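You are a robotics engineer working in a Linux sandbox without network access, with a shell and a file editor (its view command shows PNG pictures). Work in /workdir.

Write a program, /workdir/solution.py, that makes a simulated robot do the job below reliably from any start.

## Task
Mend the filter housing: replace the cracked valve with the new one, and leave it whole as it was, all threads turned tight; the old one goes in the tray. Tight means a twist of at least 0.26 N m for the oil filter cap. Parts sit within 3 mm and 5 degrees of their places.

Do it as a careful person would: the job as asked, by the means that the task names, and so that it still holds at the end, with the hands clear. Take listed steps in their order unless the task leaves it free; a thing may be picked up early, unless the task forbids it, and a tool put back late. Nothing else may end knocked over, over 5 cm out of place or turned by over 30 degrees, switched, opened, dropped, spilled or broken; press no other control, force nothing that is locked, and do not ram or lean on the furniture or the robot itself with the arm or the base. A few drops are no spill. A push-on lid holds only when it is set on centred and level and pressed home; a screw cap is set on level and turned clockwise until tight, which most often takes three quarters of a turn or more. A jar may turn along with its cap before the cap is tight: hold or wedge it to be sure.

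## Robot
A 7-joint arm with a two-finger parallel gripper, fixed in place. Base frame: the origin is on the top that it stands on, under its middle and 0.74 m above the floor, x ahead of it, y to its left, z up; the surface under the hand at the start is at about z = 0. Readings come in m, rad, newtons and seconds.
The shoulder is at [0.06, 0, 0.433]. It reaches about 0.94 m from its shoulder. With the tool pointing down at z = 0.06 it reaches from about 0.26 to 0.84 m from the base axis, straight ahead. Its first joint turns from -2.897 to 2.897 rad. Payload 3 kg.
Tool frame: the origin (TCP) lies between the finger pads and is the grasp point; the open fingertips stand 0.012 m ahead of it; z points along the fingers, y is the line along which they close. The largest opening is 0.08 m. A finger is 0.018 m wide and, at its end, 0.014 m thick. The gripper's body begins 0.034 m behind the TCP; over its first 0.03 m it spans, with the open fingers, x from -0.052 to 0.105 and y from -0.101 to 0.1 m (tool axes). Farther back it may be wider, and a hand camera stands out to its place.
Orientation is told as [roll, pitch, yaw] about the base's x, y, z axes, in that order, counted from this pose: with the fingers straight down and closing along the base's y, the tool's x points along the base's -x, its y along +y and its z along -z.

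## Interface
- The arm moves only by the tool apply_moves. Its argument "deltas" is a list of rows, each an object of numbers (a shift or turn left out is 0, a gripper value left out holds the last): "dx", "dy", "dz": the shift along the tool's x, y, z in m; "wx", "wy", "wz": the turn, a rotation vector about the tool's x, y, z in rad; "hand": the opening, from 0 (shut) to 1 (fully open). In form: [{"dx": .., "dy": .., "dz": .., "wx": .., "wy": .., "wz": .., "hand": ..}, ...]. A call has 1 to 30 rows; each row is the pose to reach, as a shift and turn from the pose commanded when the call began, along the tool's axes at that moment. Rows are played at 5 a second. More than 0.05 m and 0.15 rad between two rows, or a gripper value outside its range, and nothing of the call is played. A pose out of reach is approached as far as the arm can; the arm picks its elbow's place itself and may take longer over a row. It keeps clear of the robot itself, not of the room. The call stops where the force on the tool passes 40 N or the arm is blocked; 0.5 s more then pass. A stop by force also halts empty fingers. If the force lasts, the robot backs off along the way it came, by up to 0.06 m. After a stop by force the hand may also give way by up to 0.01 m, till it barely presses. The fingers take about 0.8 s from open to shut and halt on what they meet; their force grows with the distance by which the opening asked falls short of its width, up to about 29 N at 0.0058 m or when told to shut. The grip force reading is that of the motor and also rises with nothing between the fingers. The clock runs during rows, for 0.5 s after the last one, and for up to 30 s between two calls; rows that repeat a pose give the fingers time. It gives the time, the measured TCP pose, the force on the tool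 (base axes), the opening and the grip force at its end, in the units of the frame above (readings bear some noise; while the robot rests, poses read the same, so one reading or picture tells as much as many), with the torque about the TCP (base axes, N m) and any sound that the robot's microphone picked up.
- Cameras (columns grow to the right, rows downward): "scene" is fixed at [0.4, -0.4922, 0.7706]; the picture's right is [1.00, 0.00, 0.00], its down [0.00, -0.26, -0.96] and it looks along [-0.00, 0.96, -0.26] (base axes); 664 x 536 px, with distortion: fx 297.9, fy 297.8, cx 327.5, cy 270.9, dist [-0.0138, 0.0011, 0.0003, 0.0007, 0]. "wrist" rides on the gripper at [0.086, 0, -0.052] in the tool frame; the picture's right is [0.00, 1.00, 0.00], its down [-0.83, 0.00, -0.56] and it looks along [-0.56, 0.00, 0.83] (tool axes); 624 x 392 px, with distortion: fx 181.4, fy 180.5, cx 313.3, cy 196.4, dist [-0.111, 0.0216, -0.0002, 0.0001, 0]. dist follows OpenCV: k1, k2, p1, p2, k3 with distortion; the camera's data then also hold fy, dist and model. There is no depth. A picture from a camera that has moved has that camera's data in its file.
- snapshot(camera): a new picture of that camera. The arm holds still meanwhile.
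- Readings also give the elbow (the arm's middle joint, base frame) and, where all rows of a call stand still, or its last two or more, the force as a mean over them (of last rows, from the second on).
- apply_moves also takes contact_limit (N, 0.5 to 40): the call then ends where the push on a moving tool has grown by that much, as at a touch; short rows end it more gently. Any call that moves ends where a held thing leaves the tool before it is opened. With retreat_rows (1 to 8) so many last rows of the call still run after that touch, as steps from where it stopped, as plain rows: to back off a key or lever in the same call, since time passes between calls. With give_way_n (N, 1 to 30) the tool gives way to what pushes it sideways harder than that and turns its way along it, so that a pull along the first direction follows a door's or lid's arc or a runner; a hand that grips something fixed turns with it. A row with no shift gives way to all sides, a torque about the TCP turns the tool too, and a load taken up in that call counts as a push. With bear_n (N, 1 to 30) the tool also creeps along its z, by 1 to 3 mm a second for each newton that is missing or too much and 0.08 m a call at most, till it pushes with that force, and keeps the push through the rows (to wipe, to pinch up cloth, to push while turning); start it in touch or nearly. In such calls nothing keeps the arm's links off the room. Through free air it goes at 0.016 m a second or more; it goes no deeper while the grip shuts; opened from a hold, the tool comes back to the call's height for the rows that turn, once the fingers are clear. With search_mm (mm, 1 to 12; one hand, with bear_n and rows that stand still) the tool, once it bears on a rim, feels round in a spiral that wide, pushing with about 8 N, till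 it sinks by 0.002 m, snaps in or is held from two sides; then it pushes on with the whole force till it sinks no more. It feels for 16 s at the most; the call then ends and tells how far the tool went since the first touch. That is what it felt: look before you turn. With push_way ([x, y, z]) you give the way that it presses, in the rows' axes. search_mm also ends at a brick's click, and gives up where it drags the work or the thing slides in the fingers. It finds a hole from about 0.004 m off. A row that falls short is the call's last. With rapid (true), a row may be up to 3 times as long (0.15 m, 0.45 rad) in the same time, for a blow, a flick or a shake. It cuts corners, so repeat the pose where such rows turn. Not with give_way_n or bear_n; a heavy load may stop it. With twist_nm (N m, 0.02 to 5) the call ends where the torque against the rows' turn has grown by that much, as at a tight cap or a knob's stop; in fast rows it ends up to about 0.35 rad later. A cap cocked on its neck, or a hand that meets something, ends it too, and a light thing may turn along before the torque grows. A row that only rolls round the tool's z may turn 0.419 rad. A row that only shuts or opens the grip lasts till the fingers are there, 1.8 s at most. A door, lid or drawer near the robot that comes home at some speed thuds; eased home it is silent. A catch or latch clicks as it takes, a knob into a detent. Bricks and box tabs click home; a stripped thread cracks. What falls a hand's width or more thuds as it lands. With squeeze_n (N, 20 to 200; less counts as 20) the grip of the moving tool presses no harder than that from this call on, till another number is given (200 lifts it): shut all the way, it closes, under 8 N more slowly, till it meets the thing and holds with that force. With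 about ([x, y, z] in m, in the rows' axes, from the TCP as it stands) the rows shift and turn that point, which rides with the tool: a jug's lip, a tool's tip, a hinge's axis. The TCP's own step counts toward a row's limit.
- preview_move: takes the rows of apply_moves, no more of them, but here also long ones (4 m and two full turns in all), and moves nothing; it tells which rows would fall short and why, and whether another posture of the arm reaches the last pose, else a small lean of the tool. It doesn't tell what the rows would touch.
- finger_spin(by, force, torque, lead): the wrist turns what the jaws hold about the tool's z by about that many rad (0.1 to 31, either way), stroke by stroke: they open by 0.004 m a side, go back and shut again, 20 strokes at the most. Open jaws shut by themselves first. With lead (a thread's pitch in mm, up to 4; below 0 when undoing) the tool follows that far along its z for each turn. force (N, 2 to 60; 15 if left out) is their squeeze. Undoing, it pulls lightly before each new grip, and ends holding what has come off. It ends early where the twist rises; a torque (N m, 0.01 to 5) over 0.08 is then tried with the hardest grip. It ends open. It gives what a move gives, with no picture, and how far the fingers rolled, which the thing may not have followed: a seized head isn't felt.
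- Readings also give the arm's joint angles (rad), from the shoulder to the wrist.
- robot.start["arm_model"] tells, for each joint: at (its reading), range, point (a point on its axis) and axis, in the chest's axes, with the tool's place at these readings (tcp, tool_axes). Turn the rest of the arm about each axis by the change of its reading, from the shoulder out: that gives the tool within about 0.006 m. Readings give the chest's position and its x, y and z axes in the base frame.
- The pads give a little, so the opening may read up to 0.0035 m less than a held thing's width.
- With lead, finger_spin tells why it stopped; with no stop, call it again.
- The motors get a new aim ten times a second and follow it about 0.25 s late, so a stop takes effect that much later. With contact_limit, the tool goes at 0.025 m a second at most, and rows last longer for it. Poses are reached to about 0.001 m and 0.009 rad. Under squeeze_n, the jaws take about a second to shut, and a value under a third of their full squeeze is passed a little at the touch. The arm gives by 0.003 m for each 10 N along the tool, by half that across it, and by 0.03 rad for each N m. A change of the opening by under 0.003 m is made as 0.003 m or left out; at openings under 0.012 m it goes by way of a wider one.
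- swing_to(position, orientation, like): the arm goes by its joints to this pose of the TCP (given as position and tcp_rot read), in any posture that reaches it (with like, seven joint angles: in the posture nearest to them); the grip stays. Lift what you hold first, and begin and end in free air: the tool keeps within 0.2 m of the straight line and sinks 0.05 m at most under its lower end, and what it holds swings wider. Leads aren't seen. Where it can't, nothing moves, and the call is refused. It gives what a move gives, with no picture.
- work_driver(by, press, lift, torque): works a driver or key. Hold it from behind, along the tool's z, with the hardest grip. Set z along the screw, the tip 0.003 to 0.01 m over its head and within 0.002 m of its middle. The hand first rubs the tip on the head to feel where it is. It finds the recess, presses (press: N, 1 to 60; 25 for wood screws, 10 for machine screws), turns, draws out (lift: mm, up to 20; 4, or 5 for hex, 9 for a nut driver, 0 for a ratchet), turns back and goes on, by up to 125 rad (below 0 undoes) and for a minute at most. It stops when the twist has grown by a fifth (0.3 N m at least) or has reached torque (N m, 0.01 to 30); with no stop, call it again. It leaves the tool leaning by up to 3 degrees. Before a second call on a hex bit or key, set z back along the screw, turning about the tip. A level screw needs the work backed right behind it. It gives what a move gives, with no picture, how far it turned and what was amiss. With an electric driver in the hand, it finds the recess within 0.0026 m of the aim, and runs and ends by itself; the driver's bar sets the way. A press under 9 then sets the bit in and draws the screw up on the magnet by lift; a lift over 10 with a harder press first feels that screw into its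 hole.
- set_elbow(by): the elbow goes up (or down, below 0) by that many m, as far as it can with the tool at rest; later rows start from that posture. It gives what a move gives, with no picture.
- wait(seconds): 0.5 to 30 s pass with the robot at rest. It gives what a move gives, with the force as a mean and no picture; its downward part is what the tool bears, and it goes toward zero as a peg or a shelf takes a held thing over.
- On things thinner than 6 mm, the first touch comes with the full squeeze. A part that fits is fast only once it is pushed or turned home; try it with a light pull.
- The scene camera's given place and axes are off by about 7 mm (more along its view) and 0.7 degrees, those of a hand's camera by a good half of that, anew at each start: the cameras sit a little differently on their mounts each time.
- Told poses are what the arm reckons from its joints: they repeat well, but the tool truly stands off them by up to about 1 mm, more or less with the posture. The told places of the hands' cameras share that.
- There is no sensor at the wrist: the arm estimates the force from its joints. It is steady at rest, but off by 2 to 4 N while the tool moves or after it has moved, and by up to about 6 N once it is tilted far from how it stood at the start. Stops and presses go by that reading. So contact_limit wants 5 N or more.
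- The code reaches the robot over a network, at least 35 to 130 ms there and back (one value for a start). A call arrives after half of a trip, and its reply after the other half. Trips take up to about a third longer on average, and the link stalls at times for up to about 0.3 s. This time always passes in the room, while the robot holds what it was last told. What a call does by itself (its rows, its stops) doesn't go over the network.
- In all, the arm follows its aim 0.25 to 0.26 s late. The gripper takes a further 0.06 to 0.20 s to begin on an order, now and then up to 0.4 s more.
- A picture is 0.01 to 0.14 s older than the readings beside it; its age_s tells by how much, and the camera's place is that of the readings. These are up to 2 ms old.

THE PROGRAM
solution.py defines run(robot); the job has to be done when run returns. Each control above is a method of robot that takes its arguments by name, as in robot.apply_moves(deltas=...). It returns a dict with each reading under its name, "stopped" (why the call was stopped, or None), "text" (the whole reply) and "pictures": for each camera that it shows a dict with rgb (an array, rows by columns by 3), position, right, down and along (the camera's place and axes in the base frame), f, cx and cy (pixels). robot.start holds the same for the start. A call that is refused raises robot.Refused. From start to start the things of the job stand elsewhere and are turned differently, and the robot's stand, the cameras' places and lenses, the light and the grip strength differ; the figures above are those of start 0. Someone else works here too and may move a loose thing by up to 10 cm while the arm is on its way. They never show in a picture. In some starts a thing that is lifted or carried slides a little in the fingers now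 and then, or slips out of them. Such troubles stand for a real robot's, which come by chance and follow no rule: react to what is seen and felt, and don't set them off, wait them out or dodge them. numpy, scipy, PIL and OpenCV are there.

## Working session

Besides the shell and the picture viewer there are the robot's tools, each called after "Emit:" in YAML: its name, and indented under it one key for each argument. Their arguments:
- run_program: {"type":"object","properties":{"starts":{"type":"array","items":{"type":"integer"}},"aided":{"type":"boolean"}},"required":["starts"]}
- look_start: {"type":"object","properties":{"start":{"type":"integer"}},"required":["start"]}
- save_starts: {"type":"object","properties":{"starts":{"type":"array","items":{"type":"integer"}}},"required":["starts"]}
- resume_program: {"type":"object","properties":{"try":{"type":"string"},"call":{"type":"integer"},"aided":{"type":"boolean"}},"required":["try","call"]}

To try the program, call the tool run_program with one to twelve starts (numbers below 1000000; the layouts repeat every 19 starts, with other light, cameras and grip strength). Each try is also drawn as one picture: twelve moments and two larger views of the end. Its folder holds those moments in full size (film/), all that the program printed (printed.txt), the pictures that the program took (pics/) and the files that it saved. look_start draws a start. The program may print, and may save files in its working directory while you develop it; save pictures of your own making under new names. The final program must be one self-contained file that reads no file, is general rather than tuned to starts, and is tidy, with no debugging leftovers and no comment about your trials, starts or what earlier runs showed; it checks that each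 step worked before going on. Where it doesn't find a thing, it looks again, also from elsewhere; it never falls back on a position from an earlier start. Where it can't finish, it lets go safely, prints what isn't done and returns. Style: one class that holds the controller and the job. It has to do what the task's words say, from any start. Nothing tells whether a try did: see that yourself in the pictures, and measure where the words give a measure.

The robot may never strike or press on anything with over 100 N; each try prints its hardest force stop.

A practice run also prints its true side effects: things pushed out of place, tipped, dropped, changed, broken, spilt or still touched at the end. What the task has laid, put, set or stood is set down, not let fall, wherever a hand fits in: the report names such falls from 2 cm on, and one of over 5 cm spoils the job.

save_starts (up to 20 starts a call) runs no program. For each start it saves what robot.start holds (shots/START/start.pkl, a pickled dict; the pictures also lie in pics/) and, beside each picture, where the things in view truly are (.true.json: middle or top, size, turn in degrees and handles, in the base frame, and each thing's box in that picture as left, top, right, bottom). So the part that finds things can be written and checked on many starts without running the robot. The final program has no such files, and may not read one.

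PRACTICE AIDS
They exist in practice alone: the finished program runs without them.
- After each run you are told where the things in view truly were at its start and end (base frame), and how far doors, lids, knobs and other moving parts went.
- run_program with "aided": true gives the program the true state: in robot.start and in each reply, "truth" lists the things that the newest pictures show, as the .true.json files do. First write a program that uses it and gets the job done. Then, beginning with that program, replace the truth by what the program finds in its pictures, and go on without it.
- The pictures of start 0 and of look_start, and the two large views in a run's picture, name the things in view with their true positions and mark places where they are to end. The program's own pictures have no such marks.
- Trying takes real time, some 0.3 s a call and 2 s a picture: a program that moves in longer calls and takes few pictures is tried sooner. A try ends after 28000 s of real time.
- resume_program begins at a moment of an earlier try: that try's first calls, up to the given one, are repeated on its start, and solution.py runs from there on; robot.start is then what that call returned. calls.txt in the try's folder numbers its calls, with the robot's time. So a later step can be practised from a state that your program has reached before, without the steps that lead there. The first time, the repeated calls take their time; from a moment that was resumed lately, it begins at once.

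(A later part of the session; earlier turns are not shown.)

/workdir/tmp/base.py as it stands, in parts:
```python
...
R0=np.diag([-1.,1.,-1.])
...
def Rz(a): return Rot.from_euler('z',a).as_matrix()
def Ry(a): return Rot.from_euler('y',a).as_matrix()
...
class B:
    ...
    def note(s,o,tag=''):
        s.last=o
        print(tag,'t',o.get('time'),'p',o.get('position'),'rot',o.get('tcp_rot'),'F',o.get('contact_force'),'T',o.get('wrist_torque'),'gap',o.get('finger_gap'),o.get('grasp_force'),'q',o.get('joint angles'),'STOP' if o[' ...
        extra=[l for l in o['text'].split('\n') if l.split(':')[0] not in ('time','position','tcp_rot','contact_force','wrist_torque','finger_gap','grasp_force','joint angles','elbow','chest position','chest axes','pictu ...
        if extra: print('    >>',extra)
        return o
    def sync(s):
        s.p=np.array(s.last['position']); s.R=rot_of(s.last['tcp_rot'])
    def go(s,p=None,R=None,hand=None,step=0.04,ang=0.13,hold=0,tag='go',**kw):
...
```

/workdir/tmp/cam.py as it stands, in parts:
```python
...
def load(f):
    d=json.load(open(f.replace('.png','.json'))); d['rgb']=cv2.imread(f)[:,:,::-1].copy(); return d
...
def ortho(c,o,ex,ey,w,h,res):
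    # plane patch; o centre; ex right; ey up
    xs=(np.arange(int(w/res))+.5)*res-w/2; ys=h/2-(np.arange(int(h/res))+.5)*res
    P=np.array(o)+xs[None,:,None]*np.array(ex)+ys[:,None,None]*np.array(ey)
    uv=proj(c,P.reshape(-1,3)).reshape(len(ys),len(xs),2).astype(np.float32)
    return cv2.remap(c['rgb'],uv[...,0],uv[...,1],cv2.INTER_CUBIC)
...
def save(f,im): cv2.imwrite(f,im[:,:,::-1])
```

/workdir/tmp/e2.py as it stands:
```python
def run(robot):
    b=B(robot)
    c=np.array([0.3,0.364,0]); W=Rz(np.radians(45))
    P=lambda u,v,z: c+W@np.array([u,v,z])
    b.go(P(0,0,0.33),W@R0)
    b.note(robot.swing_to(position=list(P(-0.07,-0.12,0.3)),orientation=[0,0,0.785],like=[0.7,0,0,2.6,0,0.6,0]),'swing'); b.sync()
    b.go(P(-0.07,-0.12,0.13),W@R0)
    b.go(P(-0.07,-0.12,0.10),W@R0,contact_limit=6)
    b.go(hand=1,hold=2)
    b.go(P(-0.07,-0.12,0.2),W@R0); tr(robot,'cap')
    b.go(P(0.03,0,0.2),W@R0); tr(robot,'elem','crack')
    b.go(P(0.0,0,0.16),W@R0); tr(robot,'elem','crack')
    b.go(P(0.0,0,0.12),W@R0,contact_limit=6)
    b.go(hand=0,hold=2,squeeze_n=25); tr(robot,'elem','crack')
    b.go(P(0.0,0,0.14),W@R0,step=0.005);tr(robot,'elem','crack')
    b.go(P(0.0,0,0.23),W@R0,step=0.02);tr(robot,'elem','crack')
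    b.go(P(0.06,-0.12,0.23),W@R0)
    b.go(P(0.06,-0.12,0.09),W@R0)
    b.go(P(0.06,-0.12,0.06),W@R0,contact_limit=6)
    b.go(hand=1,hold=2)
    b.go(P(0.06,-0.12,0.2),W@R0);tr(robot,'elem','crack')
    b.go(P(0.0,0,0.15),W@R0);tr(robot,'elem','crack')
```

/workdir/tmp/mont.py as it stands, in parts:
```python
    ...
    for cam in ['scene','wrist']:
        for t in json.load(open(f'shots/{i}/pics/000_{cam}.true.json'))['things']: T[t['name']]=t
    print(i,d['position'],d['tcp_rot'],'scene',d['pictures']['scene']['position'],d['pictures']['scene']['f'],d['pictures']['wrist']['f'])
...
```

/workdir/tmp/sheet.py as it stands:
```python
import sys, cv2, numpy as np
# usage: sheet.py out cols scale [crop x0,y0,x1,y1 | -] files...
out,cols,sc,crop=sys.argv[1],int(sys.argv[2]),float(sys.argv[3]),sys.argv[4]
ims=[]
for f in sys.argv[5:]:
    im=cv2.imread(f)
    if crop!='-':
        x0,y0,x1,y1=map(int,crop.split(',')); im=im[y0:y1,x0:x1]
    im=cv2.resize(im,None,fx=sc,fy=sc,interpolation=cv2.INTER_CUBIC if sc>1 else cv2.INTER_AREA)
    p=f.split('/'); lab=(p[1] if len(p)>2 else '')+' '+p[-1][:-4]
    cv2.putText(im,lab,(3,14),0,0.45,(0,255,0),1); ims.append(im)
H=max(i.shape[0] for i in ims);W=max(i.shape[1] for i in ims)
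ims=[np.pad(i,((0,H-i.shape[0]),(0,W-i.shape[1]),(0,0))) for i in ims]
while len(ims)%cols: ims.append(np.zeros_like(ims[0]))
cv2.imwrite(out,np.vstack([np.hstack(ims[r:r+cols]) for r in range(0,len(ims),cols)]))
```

Emit:
resume_program:
  try: "006_start2"
  call: 22
  aided: true

```text
start 2: the program crashed; ended at 161 s after 2 calls; force stops 0; side effects: filter cap is still touched; picture: runs/007_start2/film.png
truly, at the start (base frame, m): new valve middle [0.303, 0.553, 0.013], turned 11.0 degrees; oil filter cap middle [0.3, 0.364, 0.106], turned 45.0 degrees; scrap tray top [0.576, 0.485, 0.004], turned 45.0 degrees; leaflet middle [0.131, 0.602, 0.133], turned 44.0 degrees; valve holder middle [0.463, 0.569, 0.01], turned 45.0 degrees
truly, at the end (base frame, m): oil filter element middle [0.3, 0.364, 0.092], turned 45.0 degrees; new valve middle [0.303, 0.553, 0.013], turned 11.0 degrees; oil filter cap middle [0.299, 0.364, 0.259], turned -103.0 degrees; cracked valve middle [0.3, 0.364, 0.078], turned 45.0 degrees; scrap tray top [0.576, 0.485, 0.004], turned 45.0 degrees; leaflet middle [0.131, 0.602, 0.133], turned 44.0 degrees; valve holder middle [0.463, 0.569, 0.01], turned 45.0 degrees; tray middle [0.576, 0.485, 0.014], turned 45.0 degrees
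go t 161.1 p [0.3006, 0.3644, 0.3128] rot [-0.012, 0.007, -0.743] F [1.0, -1.5, -1.5] T [0.14, 0.24, 0.03] gap 0.0235 41.5 q [-0.536, 1.716, 1.824, 2.438, -1.457, 1.845, -3.637]  
    >> ['out of reach, approached as far as the arm can: row 5 (row 5: joint 2, 7 at its end (1 is at the shoulder); short by 0.001 m and 0.052 rad)']
Traceback (most recent call last):
  File "solution.py", line 53, in run
    b.note(robot.swing_to(position=list(P(-0.07,-0.12,0.3)),orientation=[0,0,0.785],like=[0.7,0,0,2.6,0,0.6,0]),'swing'); b.sync()
           ~~~~~~~~~~~~~~^^^^^^^^^^^^^^^^^^^^^^^^^^^^^^^^^^^^^^^^^^^^^^^^^^^^^^^^^^^^^^^^^^^^^^^^^^^^^^^^^^^^^^
Refused: it found no way there; nothing moved
```

```bash
cd /workdir; python3 - <<'E'
s=open('tmp/e2.py').read()
s=s.replace("    b.go(P(0,0,0.33),W@R0)\n","    b.go(P(0,0,0.31),Rz(2.9)@R0)\n    b.go(P(0,0,0.31),W@R0)\n")
s=s.replace("    b.note(robot.swing_to(position=list(P(-0.07,-0.12,0.3)),orientation=[0,0,0.785],like=[0.7,0,0,2.6,0,0.6,0]),'swing'); b.sync()","    b.go(P(-0.07,-0.12,0.3))")
open('tmp/e2.py','w').write(s)
E
cat tmp/base.py tmp/e2.py > solution.py
```

```text
(no output)
```

Emit:
resume_program:
  try: "006_start2"
  call: 22
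  aided: true

```text
start 2: the program ran to its end; ended at 195 s after 27 calls; force stops 1, the hardest at 40 N; side effects: none; picture: runs/008_start2/film.png
truly, at the start (base frame, m): new valve middle [0.303, 0.553, 0.013], turned 11.0 degrees; oil filter cap middle [0.3, 0.364, 0.106], turned 45.0 degrees; scrap tray top [0.576, 0.485, 0.004], turned 45.0 degrees; leaflet middle [0.131, 0.602, 0.133], turned 44.0 degrees; valve holder middle [0.463, 0.569, 0.01], turned 45.0 degrees
truly, at the end (base frame, m): oil filter element middle [0.428, 0.322, 0.046], turned 45.0 degrees; new valve middle [0.303, 0.553, 0.013], turned 11.0 degrees; oil filter cap middle [0.334, 0.229, 0.058], turned -14.0 degrees; cracked valve middle [0.3, 0.364, 0.078], turned 45.0 degrees; scrap tray top [0.576, 0.485, 0.004], turned 45.0 degrees; leaflet middle [0.131, 0.602, 0.133], turned 44.0 degrees; valve holder middle [0.463, 0.569, 0.01], turned 45.0 degrees; tray middle [0.576, 0.485, 0.014], turned 45.0 degrees
 0.382, -0.431]  
    >> ['stops so far: 1, the hardest at 40 N']
   TRUE oil filter element [0.3, 0.364, 0.113] 45.0 0 [0.067, 0.159]
   TRUE cracked valve [0.3, 0.364, 0.078] 45.0 0 [0.028, 0.128]
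go t 186.0 p [0.2996, 0.364, 0.2299] rot [-0.002, 0.002, 0.787] F [0.5, -1.0, -1.9] T [0.1, 0.27, -0.09] gap 0.054 25.5 q [-0.911, -0.188, 1.958, 2.602, 0.368, 0.499, -0.061]  
    >> ['stops so far: 1, the hardest at 40 N']
   TRUE oil filter element [0.3, 0.364, 0.202] 45.0 0 [0.156, 0.248]
   TRUE cracked valve [0.3, 0.364, 0.078] 45.0 0 [0.028, 0.128]
go t 187.5 p [0.4279, 0.3212, 0.2299] rot [0.0, 0.002, 0.787] F [-1.3, -1.0, -1.2] T [-0.03, -0.07, 0.07] gap 0.054 25.5 q [-1.353, -0.37, 2.121, 2.41, 0.567, 0.611, -0.469]  
    >> ['stops so far: 1, the hardest at 40 N']
go t 188.8 p [0.4272, 0.3214, 0.09] rot [-0.002, 0.002, 0.785] F [0.5, -0.9, -0.7] T [0.0, 0.22, -0.01] gap 0.054 25.5 q [-1.709, -0.709, 2.566, 2.279, 1.011, 0.431, -0.777]  
    >> ['stops so far: 1, the hardest at 40 N']
go t 190.4 p [0.4272, 0.3214, 0.0734] rot [-0.002, 0.002, 0.787] F [0.8, 0.6, -0.3] T [-0.2, 0.19, 0.17] gap 0.054 26.0 q [-1.693, -0.771, 2.562, 2.246, 1.096, 0.443, -0.833] STOP stopped in row 1: the force on the tool changed by as much as was asked; the commanded pose now lies on the row's line, as far along as the tool got
    >> ['stops so far: 1, the hardest at 40 N', "stopped in row 1: the force on the tool changed by as much as was asked; the commanded pose now lies on the row's line, as far along as the tool got"]
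go t 191.8 p [0.4272, 0.3214, 0.0733] rot [-0.002, 0.002, 0.787] F [0.9, 0.6, -0.5] T [-0.21, 0.17, 0.16] gap 0.08 0.0 q [-1.693, -0.771, 2.562, 2.246, 1.096, 0.443, -0.833]  
    >> ['mean force: [0.85, 0.56, -0.57]', 'stops so far: 1, the hardest at 40 N']
go t 193.2 p [0.4276, 0.321, 0.2003] rot [-0.002, 0.0, 0.787] F [0.3, -0.5, 0.8] T [-0.02, 0.17, 0.01] gap 0.08 0.1 q [-1.396, -0.473, 2.187, 2.393, 0.73, 0.588, -0.579]  
    >> ['stops so far: 1, the hardest at 40 N']
   TRUE oil filter element [0.428, 0.322, 0.046] 45.0 0 [0.0, 0.092]
   TRUE cracked valve [0.3, 0.364, 0.078] 45.0 0 [0.028, 0.128]
go t 194.6 p [0.3, 0.3639, 0.1498] rot [0.002, -0.004, 0.784] F [-0.1, -1.9, -0.4] T [0.11, 0.19, -0.03] gap 0.08 0.1 q [-1.23, -0.475, 2.374, 2.52, 0.909, 0.415, -0.449]  
    >> ['stops so far: 1, the hardest at 40 N']
   TRUE oil filter element [0.428, 0.322, 0.046] 45.0 0 [0.0, 0.092]
   TRUE cracked valve [0.3, 0.364, 0.078] 45.0 0 [0.028, 0.128]
```

```bash
cd /workdir; grep -v "stops so far: 1, the hardest at 40 N'\]" runs/008_start2/printed.txt | head -24 | cut -c1-260; cat runs/008_start2/calls.txt | tail -28 | tr '\n' ';'; ls runs/008_start2/pics/*.png;  python3 tmp/sheet.py tmp/a.png 4 1.3 150,60,480,392 $(ls runs/008_start2/pics/*wrist.png | tail -8)
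```

```text
go t 163.3 p [0.2995, 0.3641, 0.3098] rot [0.0, 0.002, 2.901] F [-0.2, -0.9, -2.8] T [0.01, -0.04, 0.04] gap 0.0235 41.5 q [-1.127, 0.271, 2.093, 2.571, -0.353, 0.738, -1.653]  
go t 167.3 p [0.3005, 0.3643, 0.3094] rot [-0.004, -0.002, 0.786] F [0.8, -2.2, 0.6] T [0.19, 0.19, 0.04] gap 0.0235 41.8 q [-1.422, 0.185, 2.396, 2.578, -0.197, 0.709, 0.349]  
go t 168.6 p [0.3346, 0.2298, 0.2994] rot [-0.002, -0.003, 0.789] F [0.8, -1.4, -1.2] T [0.06, 0.39, -0.1] gap 0.0235 42.5 q [-1.73, 0.473, 2.347, 2.808, -0.506, 0.74, 0.274]  
go t 170.7 p [0.335, 0.2306, 0.1293] rot [-0.002, 0.003, 0.787] F [-0.6, -1.5, -0.9] T [0.12, 0.06, -0.17] gap 0.0235 42.4 q [-1.709, -0.356, 2.634, 2.719, 0.993, 0.202, -0.82]  
go t 172.2 p [0.3353, 0.2304, 0.1122] rot [-0.002, 0.002, 0.787] F [-0.4, 0.0, -0.1] T [-0.09, 0.25, -0.1] gap 0.0235 41.8 q [-1.747, -0.428, 2.693, 2.674, 1.154, 0.197, -0.951] STOP stopped in row 1: the force on the tool passed its limit at 40 N (the reading
    >> ['stops so far: 1, the hardest at 40 N', 'stopped in row 1: the force on the tool passed its limit at 40 N (the readings are from after the stop); the commanded pose is now the measured one']
go t 174.0 p [0.3353, 0.2304, 0.1121] rot [-0.002, 0.002, 0.787] F [-0.2, -0.1, 0.7] T [-0.1, 0.28, -0.1] gap 0.0798 0.1 q [-1.747, -0.428, 2.695, 2.674, 1.155, 0.197, -0.953]  
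go t 175.8 p [0.3355, 0.2301, 0.2006] rot [-0.002, 0.002, 0.789] F [1.1, -0.1, -0.1] T [-0.1, 0.18, 0.03] gap 0.0798 0.1 q [-0.744, -0.105, 1.525, 2.843, 0.33, 0.321, -0.323]  
   TRUE oil filter cap [0.334, 0.229, 0.058] -14.0 0 [0.0, 0.116]
go t 177.3 p [0.3209, 0.386, 0.1992] rot [-0.003, 0.005, 0.787] F [1.0, -1.3, -0.9] T [0.1, 0.22, -0.13] gap 0.0798 0.2 q [-1.162, -0.382, 2.222, 2.473, 0.634, 0.522, -0.258]  
   TRUE oil filter element [0.3, 0.364, 0.092] 45.0 0 [0.046, 0.138]
   TRUE cracked valve [0.3, 0.364, 0.078] 45.0 0 [0.028, 0.128]
go t 178.4 p [0.3002, 0.3636, 0.1604] rot [-0.002, 0.0, 0.787] F [-0.6, -0.2, -0.3] T [-0.07, 0.17, 0.09] gap 0.0798 0.0 q [-1.236, -0.424, 2.363, 2.538, 0.806, 0.41, -0.375]  
   TRUE oil filter element [0.3, 0.364, 0.092] 45.0 0 [0.046, 0.138]
   TRUE cracked valve [0.3, 0.364, 0.078] 45.0 0 [0.028, 0.128]
go t 180.6 p [0.2997, 0.3643, 0.1198] rot [-0.002, 0.002, 0.787] F [1.6, -0.1, 0.5] T [-0.23, 0.24, 0.0] gap 0.0798 0.0 q [-1.386, -0.531, 2.545, 2.484, 0.96, 0.354, -0.492]  
go t 182.8 p [0.2998, 0.3643, 0.1198] rot [-0.002, 0.002, 0.787] F [1.9, -0.2, 0.5] T [-0.26, 0.27, 0.01] gap 0.054 25.1 q [-1.386, -0.531, 2.545, 2.484, 0.96, 0.354, -0.492]  
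   TRUE oil filter element [0.3, 0.365, 0.092] 45.0 0 [0.046, 0.138]
   TRUE cracked valve [0.3, 0.365, 0.078] 45.0 0 [0.028, 0.128]
go t 184.4 p [0.3, 0.3636, 0.1407] rot [-0.002, 0.002, 0.787] F [2.2, -0.4, -11.4] T [-0.02, 0.38, -0.1] gap 0.054 24.7 q [-1.316, -0.473, 2.459, 2.515, 0.88, 0.382, -0.431]  
   TRUE oil filter element [0.3, 0.364, 0.113] 45.0 0 [0.067, 0.159]
   TRUE cracked valve [0.3, 0.364, 0.078] 45.0 0 [0.028, 0.128]
go t 186.0 p [0.2996, 0.364, 0.2299] rot [-0.002, 0.002, 0.787] F [0.5, -1.0, -1.9] T [0.1, 0.27, -0.09] gap 0.054 25.5 q [-0.911, -0.188, 1.958, 2.602, 0.368, 0.499, -0.061]  
   TRUE oil filter element [0.3, 0.364, 0.202] 45.0 0 [0.156, 0.248]
22 159.2 s wait;23 163.3 s apply_moves;24 167.3 s apply_moves;25 168.6 s apply_moves;26 170.7 s apply_moves;27 172.2 s apply_moves;28 174.0 s apply_moves;29 175.8 s apply_moves;30 175.8 s snapshot;31 177.3 s apply_moves;32 177.4 s snapshot;33 178.4 s apply_moves;34 178.4 s snapshot;35 180.6 s apply_moves;36 182.8 s apply_moves;37 182.8 s snapshot;38 184.4 s apply_moves;39 184.4 s snapshot;40 186.0 s apply_moves;41 186.1 s snapshot;42 187.5 s apply_moves;43 188.8 s apply_moves;44 190.4 s apply_moves;45 191.8 s apply_moves;46 193.2 s apply_moves;47 193.2 s snapshot;48 194.6 s apply_moves;49 194.7 s snapshot;runs/008_start2/pics/044_wrist.png
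runs/008_start2/pics/047_wrist.png
runs/008_start2/pics/049_wrist.png
runs/008_start2/pics/052_wrist.png
runs/008_start2/pics/054_wrist.png
runs/008_start2/pics/056_wrist.png
runs/008_start2/pics/063_wrist.png
runs/008_start2/pics/065_wrist.png
```

View /workdir/tmp/a.png

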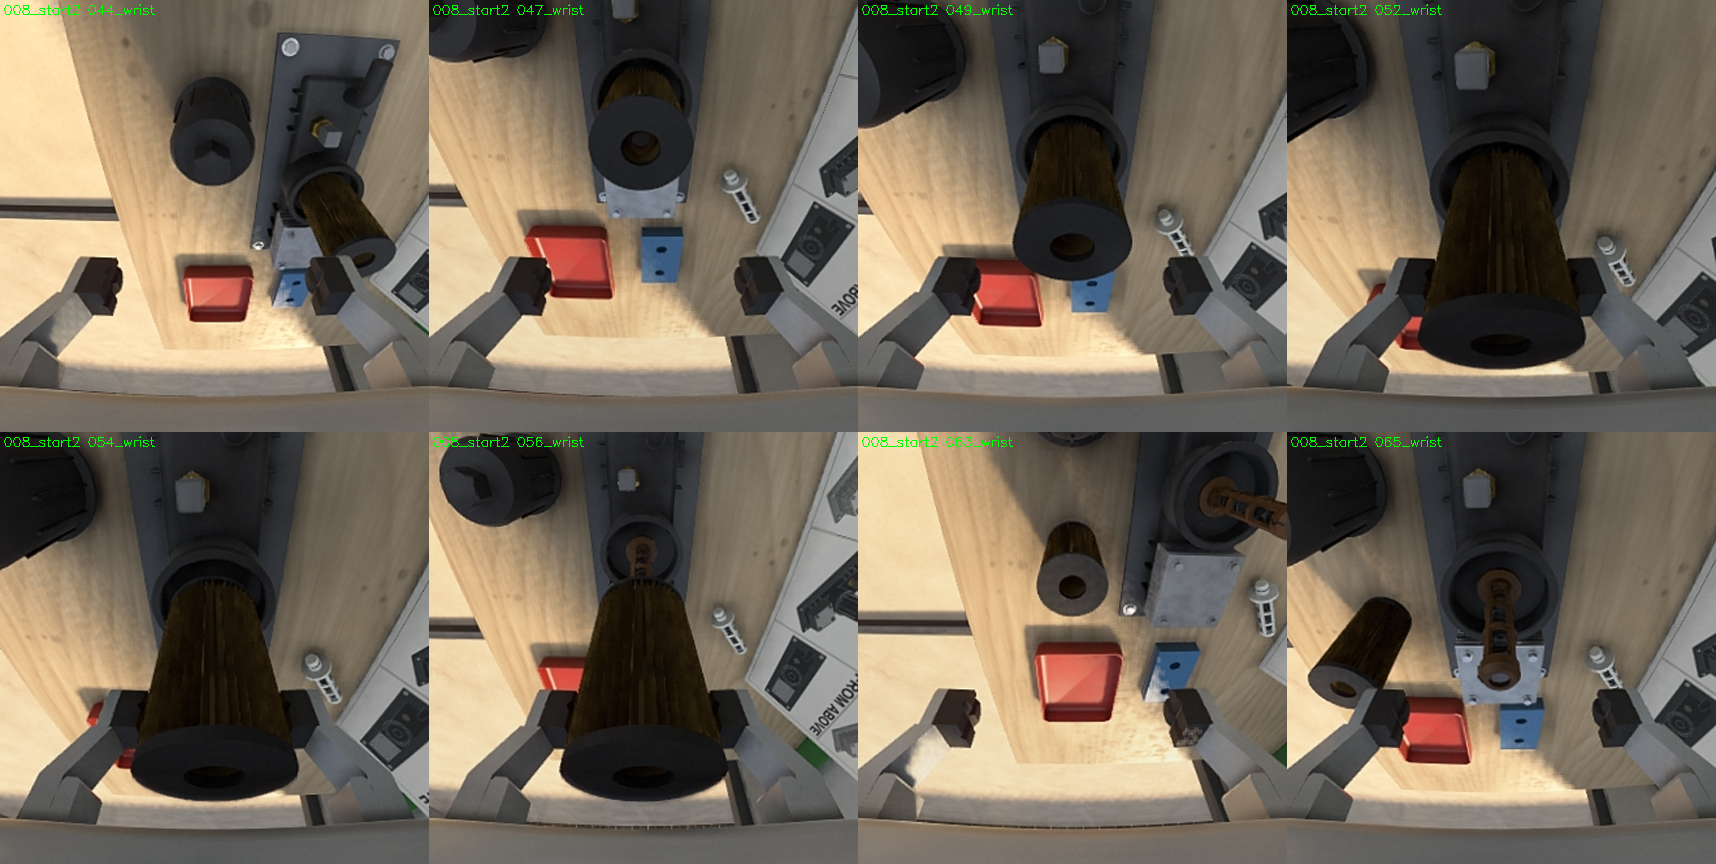

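```bash
cd /workdir; cat > tmp/t.py <<'E'
import sys; sys.path.insert(0,'tmp')
from cam import *
import pickle
ims=[]
for i in range(19):
    T={}
    for cam in ['scene','wrist']:
        for t in json.load(open(f'shots/{i}/pics/000_{cam}.true.json'))['things']: T[t['name']]=t
    c=np.array(T['oil filter cap']['centre']); c[2]=0; a=np.radians(T['oil filter cap']['yaw'])
    u=np.array([np.cos(a),np.sin(a),0]); v=np.array([-np.sin(a),np.cos(a),0])
    f=lambda n:(np.round([(np.array(T[n]['centre'])-c)@u,(np.array(T[n]['centre'])-c)@v],3).tolist(),T[n]['yaw']-T['oil filter cap']['yaw']) if n in T else None
    print(i,'base',np.round([-c@u,-c@v],3),'valve',f('new valve'),'leaf',f('leaflet'),'hold',f('valve holder'),'tray',f('tray'))
    if i in (1,3,6,7,9,12,14,16):
        ims.append(cv2.putText(ortho(load(f'shots/{i}/pics/000_{"wrist" if i in (9,16) else "scene"}.png'),c+u*.1+[0,0,.01],u,v,.68,.56,.0016),str(i),(5,20),0,.7,(0,255,0),2))
a=np.vstack([np.hstack(ims[:4]),np.hstack(ims[4:])])
w=load('runs/003_start2/pics/017_wrist.png')['rgb']
w=(255*(w/255.)**.5).astype(np.uint8)
b=cv2.resize(w[245:315,185:440],(a.shape[1],int(a.shape[1]*70/255)),interpolation=cv2.INTER_CUBIC)
save('tmp/a.png',np.vstack([a,b]))
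E
python3 tmp/t.py
```

```text
0 base [-0.42  -0.095] valve ([0.211, 0.148], -219.0) leaf None hold ([0.26, 0.03], 0.0) tray ([0.28, -0.109], 0.0)
1 base [-0.52   0.054] valve ([0.175, 0.049], 39.0) leaf None hold None tray None
2 base [-0.47  -0.045] valve ([0.136, 0.132], -34.0) leaf ([0.049, 0.288], -1.0) hold ([0.26, 0.03], 0.0) tray None
3 base [-0.52  -0.145] valve ([0.109, 0.088], -125.0) leaf ([0.037, 0.29], -2.0) hold None tray None
4 base [-0.52  -0.045] valve ([0.3, 0.126], -97.0) leaf ([-0.066, 0.282], 13.0) hold ([0.26, 0.03], 0.0) tray None
5 base [-0.52  -0.045] valve ([0.083, -0.137], -31.0) leaf None hold None tray None
6 base [-0.42  -0.045] valve ([0.156, -0.024], -144.0) leaf ([0.047, 0.218], -2.0) hold ([0.26, 0.03], 0.0) tray ([0.28, -0.11], 0.0)
7 base [-0.47  -0.145] valve ([0.18, -0.014], -7.0) leaf ([0.091, 0.263], -1.0) hold ([0.26, 0.03], 0.0) tray ([0.28, -0.11], 0.0)
8 base [-0.52  -0.095] valve ([0.138, -0.095], -154.0) leaf ([0.021, 0.177], -1.0) hold None tray None
9 base [-0.52  -0.145] valve ([0.18, 0.026], -3.0) leaf ([0.116, 0.231], 2.0) hold ([0.26, 0.03], 0.0) tray ([0.28, -0.11], 0.0)
10 base [-0.52  -0.145] valve ([0.233, 0.137], 51.0) leaf ([-0.091, 0.272], -5.0) hold None tray None
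11 base [-0.52  -0.145] valve ([0.191, 0.143], 37.0) leaf ([0.062, 0.317], -2.0) hold None tray None
12 base [-0.52  -0.145] valve ([0.154, -0.076], -51.0) leaf None hold None tray None
13 base [-0.47  -0.095] valve ([0.301, 0.097], 60.0) leaf ([-0.016, 0.216], 3.0) hold ([0.26, 0.03], 0.0) tray ([0.28, -0.11], 0.0)
14 base [-0.52  -0.145] valve ([0.08, 0.117], 67.0) leaf None hold None tray None
15 base [-0.47  -0.095] valve ([0.254, 0.145], -96.0) leaf ([-0.052, 0.245], -18.0) hold None tray None
16 base [-0.52  -0.095] valve ([0.127, -0.075], -209.0) leaf None hold None tray None
17 base [-0.52  -0.095] valve ([0.145, 0.111], -112.0) leaf ([0.034, 0.25], -2.0) hold ([0.26, 0.03], 0.0) tray ([0.28, -0.11], 0.0)
18 base [-0.52  -0.045] valve ([0.222, 0.168], 86.0) leaf ([-0.072, 0.297], 2.0) hold None tray None
```

View /workdir/tmp/a.png

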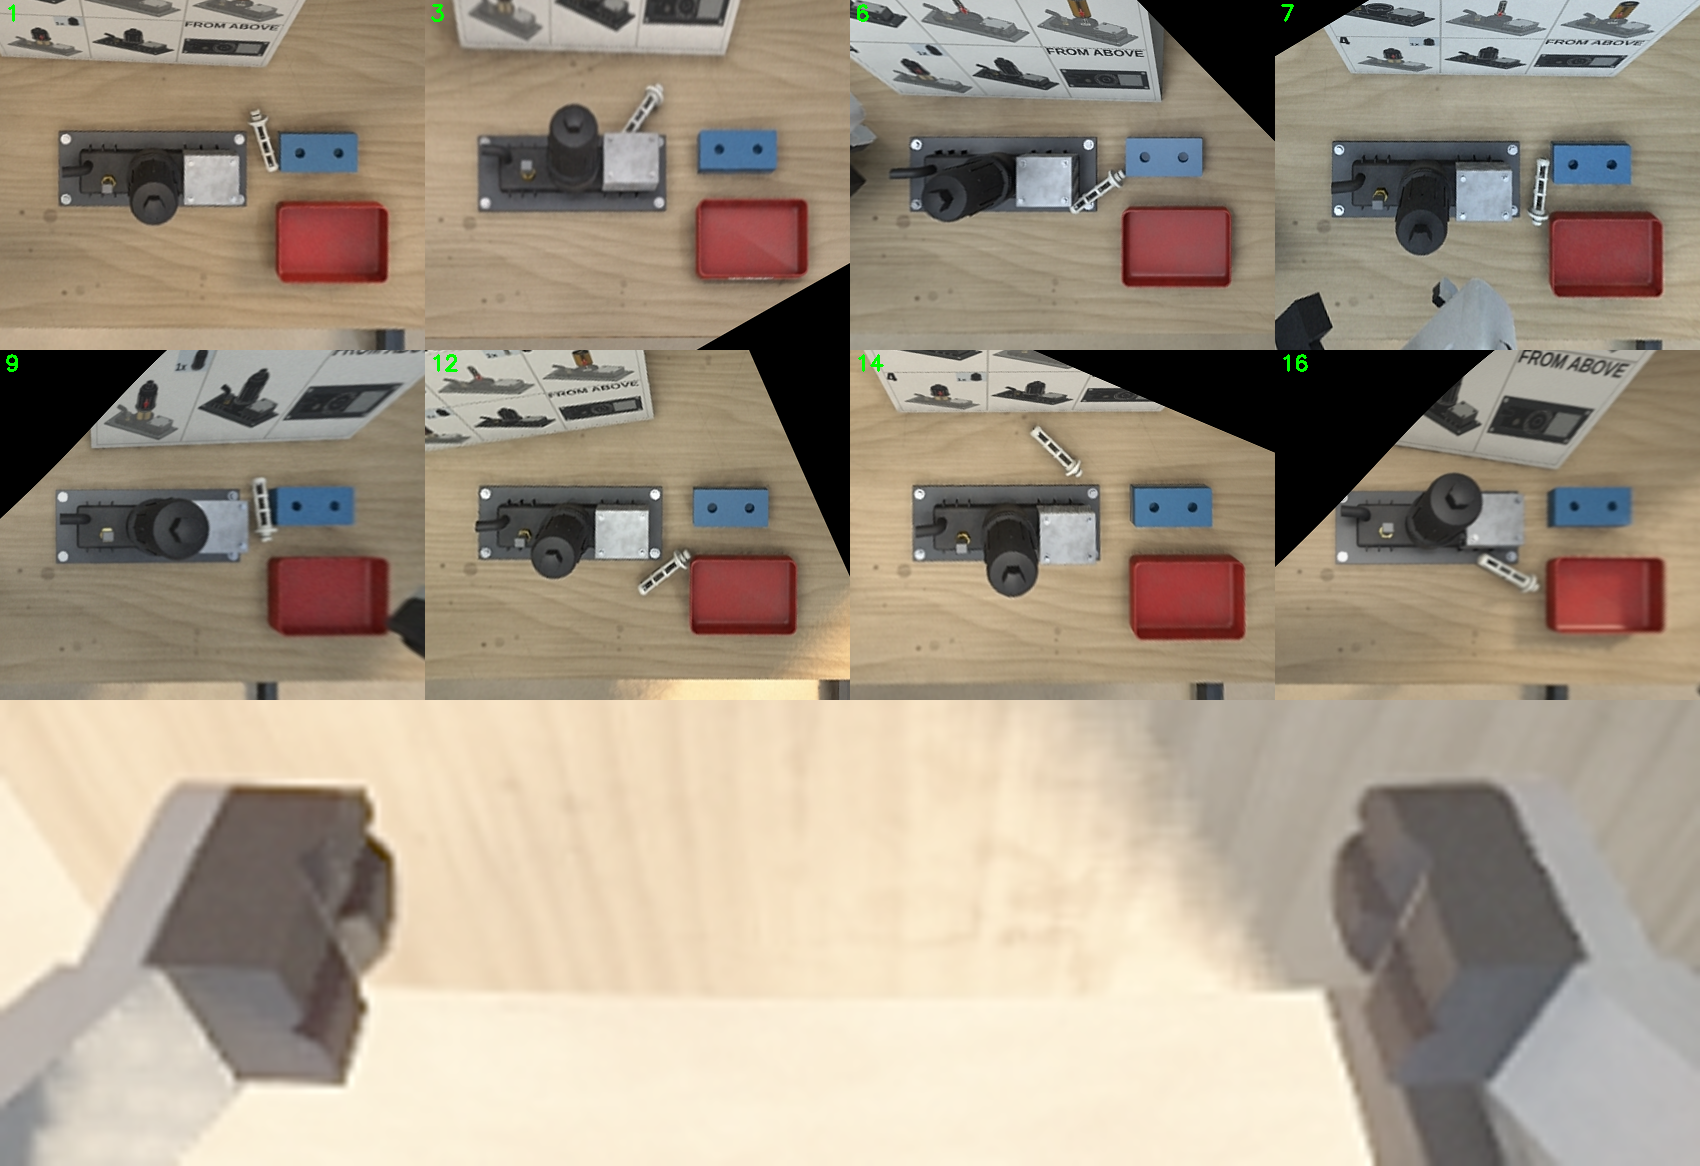

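```bash
cd /workdir; cat > tmp/kin.py <<'E'
import numpy as np, pickle
from scipy.spatial.transform import Rotation as Rot
from scipy.optimize import least_squares
d=pickle.load(open('/workdir/shots/0/start.pkl','rb')); M=d['arm_model']; CH=np.array(d['chest position'])
at=np.array(M['at']); rng=np.array(M['range']); pt=np.array(M['point']); ax=np.array(M['axis']); ax/=np.linalg.norm(ax,axis=1)[:,None]
def fk(q,full=False):
    R=np.eye(3); t=np.zeros(3); P=[];A=[]
    for i in range(7):
        P.append(R@pt[i]+t+CH); A.append(R@ax[i])
        Ri=Rot.from_rotvec(ax[i]*(q[i]-at[i])).as_matrix()
        t=t+R@(pt[i]-Ri@pt[i]); R=R@Ri
    p=R@M['tcp']+t+CH; Rt=R@np.array(M['tool_axes']).T
    return (p,Rt,np.array(P),np.array(A)) if full else (p,Rt)
mid=rng.mean(1); half=(rng[:,1]-rng[:,0])/2
def ik(p,R,q0,w=0.003):
    def f(q):
        a,b=fk(q); return np.r_[a-p,0.3*Rot.from_matrix(b@R.T).as_rotvec(),w*((q-mid)/half)**3,0.001*q[2]]
    r=least_squares(f,np.clip(q0,rng[:,0]+1e-3,rng[:,1]-1e-3),bounds=(rng[:,0],rng[:,1]))
    return r.x,np.linalg.norm(r.fun[:6])
E
cat > tmp/t.py <<'E'
import sys; sys.path.insert(0,'tmp')
from kin import *
from base import *
np.set_printoptions(precision=2,suppress=True,linewidth=200)
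print(fk(np.zeros(7),True)[2])
# housing on +x axis; horizontal hand, heading h, camera up
for r,z,name in((0.43,0.115,'seat near'),(0.54,0.115,'seat far'),(0.66,0.09,'holder near'),(0.77,0.09,'holder far')):
  for tilt in (90,60,45):
    for h in (30,60,90,120):
      out=''
      for cam in (0,np.pi):
        R=Rz(np.radians(h))@Ry(-np.radians(tilt))@R0@Rz(np.pi-cam)
        best=None
        for q5 in (-1.5,1.5):
          for q7 in (-2.5,0.8):
            q,e=ik(np.array([r,0,z]),R,np.array([-.3,.5,0,2.2,q5,.5,q7]))
            m=np.min(half-abs(q-mid))
            if e<1e-3 and (best is None or m>best[0]): best=(m,q)
        out+=f"  camz={R[2,0]:+.1f} "+(f"m={best[0]:.2f} {best[1]} wristz={fk(best[1],True)[2][4][2]:.2f}" if best else 'none')
      if tilt!=60: print(name,tilt,h,out)
E
python3 tmp/t.py; python3 - <<'E'
import cv2,numpy as np
a=[cv2.imread(f'/workdir/shots/{i}/pics/000_scene.png')[y:y+200,x:x+240] for i,x,y in ((1,410,60),(7,390,120),(14,120,40),(2,290,90))]
cv2.imwrite('/workdir/tmp/a.png',cv2.resize(np.hstack(a),None,fx=1.7,fy=1.7,interpolation=cv2.INTER_CUBIC))
E
```

```text
[[ 0.06 -0.    0.43]
 [ 0.06 -0.    0.43]
 [ 0.06 -0.    0.75]
 [ 0.14 -0.    0.75]
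 [ 0.06 -0.    1.13]
 [ 0.06 -0.    1.13]
 [-0.03 -0.    1.24]]
seat near 90 30   camz=+1.0 m=0.41 [-1.1   0.91  0.38  2.63  1.85  1.37 -0.41] wristz=0.20  camz=-1.0 m=0.33 [-0.18  0.84 -0.25  2.68  2.2   1.94 -3.32] wristz=0.20
seat near 90 60   camz=+1.0 m=0.60 [-0.7   0.81  0.09  2.44  1.47  1.5  -0.09] wristz=0.20  camz=-1.0 m=0.51 [-1.31  0.97  0.58  2.46  1.18  1.06 -3.14] wristz=0.20
seat near 90 90   camz=+1.0 m=0.86 [-0.53  0.86  0.01  2.17  1.05  1.62  0.1 ] wristz=0.20  camz=-1.0 m=0.74 [-1.12  0.98  0.52  2.22  0.71  1.29 -2.82] wristz=0.20
seat near 90 120   camz=+1.0 m=0.76 [-0.39  0.96  0.01  1.89  0.68  1.8   0.19] wristz=0.20  camz=-1.0 m=0.69 [-0.82  1.04  0.42  1.92  0.42  1.63 -2.73] wristz=0.20
seat near 45 30   camz=+0.7 m=0.33 [-0.27  0.36  0.13  2.71  2.45  0.7   0.02] wristz=0.32  camz=-0.7 m=0.30 [ 0.35  0.38 -0.41  2.74  2.44  0.84 -2.93] wristz=0.32
seat near 45 60   camz=+0.7 m=0.40 [-0.38  0.39  0.16  2.64  1.75  0.7   0.15] wristz=0.32  camz=-0.7 m=0.40 [-0.17  0.39 -0.03  2.64  1.77  0.77 -2.98] wristz=0.32
seat near 45 90   camz=+0.7 m=0.52 [-0.18  0.44 -0.05  2.52  1.18  0.86  0.23] wristz=0.32  camz=-0.7 m=0.50 [-0.61  0.46  0.35  2.54  1.03  0.71 -2.83] wristz=0.32
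seat near 45 120   camz=+0.7 m=0.66 [-0.14  0.5  -0.06  2.37  0.72  1.    0.21] wristz=0.32  camz=-0.7 m=0.62 [-0.92  0.62  0.63  2.41  0.23  0.82 -2.58] wristz=0.31
seat far 90 30   camz=+1.0 m=0.63 [-0.97  0.94  0.49  2.41  2.02  1.27 -0.29] wristz=0.20  camz=-1.0 m=0.44 [-0.29  0.8  -0.04  2.46  2.29  1.67 -3.21] wristz=0.20
seat far 90 60   camz=+1.0 m=0.84 [-0.62  0.87  0.16  2.2   1.57  1.45  0.09] wristz=0.20  camz=-1.0 m=0.59 [-0.62  0.87  0.16  2.2   1.57  1.45 -3.06] wristz=0.20
seat far 90 90   camz=+1.0 m=0.75 [-0.46  0.98  0.03  1.87  1.14  1.67  0.28] wristz=0.20  camz=-1.0 m=0.72 [-0.72  1.01  0.31  1.89  0.97  1.5  -2.78] wristz=0.20
seat far 90 120   camz=+1.0 m=0.57 [-0.35  1.15  0.02  1.45  0.77  1.96  0.38] wristz=0.20  camz=-1.0 m=0.56 [-0.52  1.17  0.22  1.47  0.63  1.87 -2.68] wristz=0.19
seat far 45 30   camz=+0.7 m=0.50 [ 0.01  0.49 -0.06  2.41  2.36  0.61  0.27] wristz=0.32  camz=-0.7 m=0.51 [ 0.39  0.53 -0.41  2.44  2.36  0.73 -2.72] wristz=0.32
seat far 45 60   camz=+0.7 m=0.69 [-0.27  0.52  0.12  2.35  1.63  0.67  0.38] wristz=0.32  camz=-0.7 m=0.69 [-0.22  0.52  0.07  2.35  1.65  0.69 -2.76] wristz=0.32
seat far 45 90   camz=+0.7 m=0.83 [-0.19  0.59 -0.01  2.21  1.08  0.91  0.44] wristz=0.32  camz=-0.7 m=0.81 [-0.55  0.61  0.34  2.23  0.88  0.76 -2.6 ] wristz=0.31
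seat far 45 120   camz=+0.7 m=1.03 [-0.15  0.68 -0.03  2.01  0.66  1.13  0.37] wristz=0.32  camz=-0.7 m=0.99 [-0.62  0.73  0.44  2.04  0.32  1.   -2.55] wristz=0.31
holder near 90 30   camz=+1.0 m=0.66 [-0.76  1.07  0.48  2.04  2.11  1.17 -0.14] wristz=0.18  camz=-1.0 m=0.52 [-0.38  0.96  0.13  2.07  2.31  1.41 -3.13] wristz=0.18
holder near 90 60   camz=+1.0 m=0.67 [-0.51  1.06  0.18  1.8   1.63  1.39  0.27] wristz=0.17  camz=-1.0 m=0.67 [-0.48  1.06  0.15  1.8   1.65  1.41 -2.87] wristz=0.17
holder near 90 90   camz=+1.0 m=0.48 [-0.39  1.25  0.04  1.35  1.23  1.73  0.52] wristz=0.17  camz=-1.0 m=0.47 [-0.43  1.25  0.1   1.36  1.18  1.69 -2.61] wristz=0.17
holder near 90 120   camz=+1.0 none  camz=-1.0 none
holder near 45 30   camz=+0.7 m=0.65 [-0.04  0.74  0.02  1.99  2.21  0.47  0.46] wristz=0.29  camz=-0.7 m=0.64 [ 0.18  0.75 -0.21  2.02  2.22  0.57 -2.57] wristz=0.29
holder near 45 60   camz=+0.7 m=0.96 [-0.21  0.77  0.1   1.95  1.47  0.65  0.62] wristz=0.29  camz=-0.7 m=0.95 [-0.26  0.77  0.16  1.96  1.44  0.62 -2.51] wristz=0.29
holder near 45 90   camz=+0.7 m=0.87 [-0.15  0.86 -0.03  1.76  1.01  1.    0.62] wristz=0.29  camz=-0.7 m=0.86 [-0.35  0.87  0.2   1.78  0.83  0.89 -2.44] wristz=0.28
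holder near 45 120   camz=+0.7 m=0.73 [-0.14  1.   -0.03  1.46  0.63  1.31  0.52] wristz=0.29  camz=-0.7 m=0.72 [-0.34  1.01  0.22  1.48  0.42  1.24 -2.52] wristz=0.29
holder far 90 30   camz=+1.0 m=0.55 [-0.58  1.18  0.45  1.66  2.14  1.04  0.04] wristz=0.18  camz=-1.0 m=0.60 [-0.4   1.12  0.26  1.68  2.26  1.16 -3.02] wristz=0.18
holder far 90 60   camz=+1.0 m=0.48 [-0.39  1.25  0.16  1.37  1.66  1.35  0.5 ] wristz=0.17  camz=-1.0 m=0.48 [-0.38  1.25  0.15  1.37  1.67  1.36 -2.64] wristz=0.17
holder far 90 90   camz=+1.0 none  camz=-1.0 none
holder far 90 120   camz=+1.0 none  camz=-1.0 none
holder far 45 30   camz=+0.7 m=0.77 [-0.1   0.95  0.13  1.6   1.85  0.3   0.8 ] wristz=0.28  camz=-0.7 m=0.78 [-0.02  0.95  0.04  1.6   1.88  0.36 -2.31] wristz=0.28
holder far 45 60   camz=+0.7 m=0.75 [-0.11  0.98  0.01  1.54  1.3   0.72  0.92] wristz=0.27  camz=-0.7 m=0.74 [-0.18  0.98  0.1   1.55  1.23  0.68 -2.21] wristz=0.27
holder far 45 90   camz=+0.7 m=0.59 [-0.14  1.14 -0.04  1.21  0.92  1.16  0.86] wristz=0.28  camz=-0.7 m=0.59 [-0.21  1.14  0.07  1.22  0.81  1.11 -2.25] wristz=0.28
holder far 45 120   camz=+0.7 none  camz=-0.7 none
```

View /workdir/tmp/a.png

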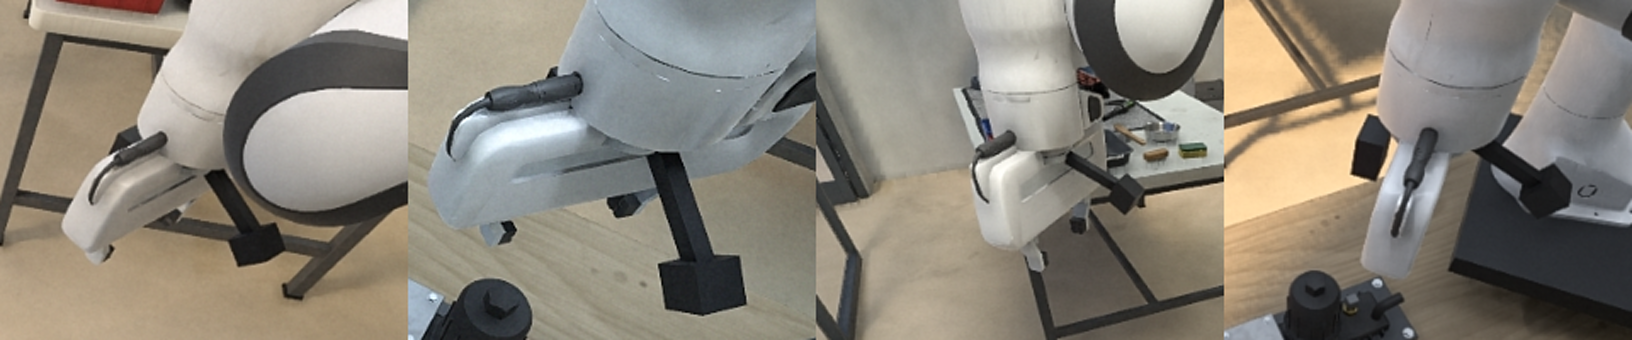

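```bash
cd /workdir; cat > tmp/base.py <<'E'
import numpy as np, cv2, pickle
from scipy.spatial.transform import Rotation as Rot
np.set_printoptions(precision=4,suppress=True,linewidth=200)
R0=np.diag([-1.,1.,-1.])
D=np.radians
def rot_of(rpy): return Rot.from_euler('xyz',rpy).as_matrix()@R0
def Rz(a): return Rot.from_euler('z',a).as_matrix()
def Ry(a): return Rot.from_euler('y',a).as_matrix()
class B:
    """works in the housing frame"""
    def __init__(s,robot,c,yaw,psi=None,tau=0):
        s.r=robot; s.last=robot.start; s.c=np.r_[c[:2],0]; s.W=Rz(yaw)
        s.sync(); s.tau=tau
        s.psi=np.arctan2(-s.R[0,1],s.R[1,1]) if psi is None else psi
    def note(s,o,tag=''):
        s.last=o; W=s.W.T
        f=lambda x,n:' '.join(f'{v:.{n}f}' for v in x)
        print(tag,'t',o['time'],'p',f(W@(o['position']-s.c)*1000,1),'F',f(W@o.get('mean force',o['contact_force']),1),'T',f(W@o['wrist_torque'],2),'gap',o['finger_gap'],o['grasp_force'],'q',f(o['joint angles'],1),(o['stopped'] or '')[:70])
        extra=[l[:200] for l in o['text'].split('\n') if l.split(':')[0] not in ('time','position','tcp_rot','contact_force','wrist_torque','finger_gap','grasp_force','joint angles','elbow','chest position','chest axes','pictures','truth',"joints allow a turn about the tool's z of",'mean force','stops so far') and not l.startswith('stopped')]
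        if extra: print('    >>',extra)
        return o
    def sync(s):
        s.p=s.W.T@(np.array(s.last['position'])-s.c); s.R=s.W.T@rot_of(s.last['tcp_rot'])
    def go(s,p=None,psi=None,tau=None,hand=None,step=0.04,ang=0.13,hold=0,tag='go',**kw):
        p=s.p if p is None else np.array(p,float); psi=s.psi if psi is None else psi; tau=s.tau if tau is None else tau
        n=max(1,int(np.ceil(max(np.linalg.norm(p-s.p)/step,np.hypot(psi-s.psi,tau-s.tau)/ang)-1e-6)))
        W=[(s.p+(p-s.p)*k/n,s.psi+(psi-s.psi)*k/n,s.tau+(tau-s.tau)*k/n) for k in list(range(1,n+1))+[n]*hold]
        while W:
            m=min(len(W),30 if abs(psi-s.psi)<2.5 else 18); rows=[]
            for pp,a,t in W[:m]:
                R=Rz(a)@Ry(t)@R0
                r=dict(zip(['dx','dy','dz','wx','wy','wz'],map(float,np.r_[s.R.T@(pp-s.p),Rot.from_matrix(s.R.T@R).as_rotvec()])))
                if hand is not None: r['hand']=hand
                rows.append(r)
            o=s.note(s.r.apply_moves(deltas=rows,**kw),tag)
            if o['stopped'] or 'bear_n' in kw:
                s.sync(); y=np.arctan2(-s.R[0,1],s.R[1,1]); mid=(s.psi+a)/2
                s.psi=mid+(y-mid+np.pi)%(2*np.pi)-np.pi; s.tau=t
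                if o['stopped']: return o
            else: s.p,s.R,s.psi,s.tau=pp,R,a,t
            W=W[m:]
        return o
    def up(s,dz,**kw): return s.go(s.p+[0,0,dz],**kw)
    def tr(s,*names,cam='wrist'):
        o=s.r.snapshot(camera=cam)
        for t in o['truth']:
            if any(n in t['name'] for n in names) and 'centre' in t: print('   TRUE',t['name'],np.round(s.W.T@(t['centre']-s.c)*1000),t['yaw'],t.get('tilt'))
        return {t['name']:t for t in o['truth']}
E
cat > tmp/e3.py <<'E'
def run(robot):
    b=B(robot,[0.3001,0.3642],D(45))
    b.go([0,0,0.3],D(-60)); b.go([0,0,0.1615],hand=0.5)
    for k in range(9):
        b.go(hand=0,hold=1,tag='shut')
        b.go(b.p+[0,0,0.0002],D(-50),ang=0.03,hold=1,tag='first')
        b.go(b.p+[0,0,0.0013],D(120),hold=1,tag='turn')
        f0=b.last['contact_force'][2]
        b.up(0.003,hold=2,tag='pull'); f1=b.last['contact_force'][2]
        b.tr('cap')
        if f1-f0>-5: break
        b.up(-0.003,tag='back')
        b.go(hand=0.5,tag='open'); b.go(psi=D(-60),tag='rew')
    b.go([0,0,0.265],step=0.02); b.go(psi=0)
    b.go([0.12,-0.18,0.265]); b.go([0.12,-0.18,0.12],step=0.02); b.up(-0.015,step=0.001,contact_limit=6,tag='set')
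    b.go(hand=0.6); b.go([0.12,-0.18,0.2]); b.tr('cap')
    b.go([0,0,0.2],hand=1); b.go([0,0,0.124]); b.go(hand=0,hold=1,squeeze_n=30)
    for k in range(5): b.up(0.018,step=0.006,hold=1,tag='elem')
    b.go([-0.12,-0.17,0.215]); b.go([-0.12,-0.17,0.085],step=0.02); b.up(-0.015,step=0.001,contact_limit=6,tag='set')
    b.go(hand=1); b.up(0.14); b.tr('elem','crack')
    b.go([0,0,0.25],D(-90)); b.tr()
    b.go([0,-0.05,0.25],tau=D(90)); b.tr(); b.tr(cam='scene')
    b.go([0,0,0.16],hand=0.6); b.tr(); b.tr(cam='scene')
    b.go([0,0,0.11],step=0.005,contact_limit=8); b.tr(); b.tr(cam='scene')
E
cat tmp/base.py tmp/e3.py > solution.py
```

```text
(no output)
```

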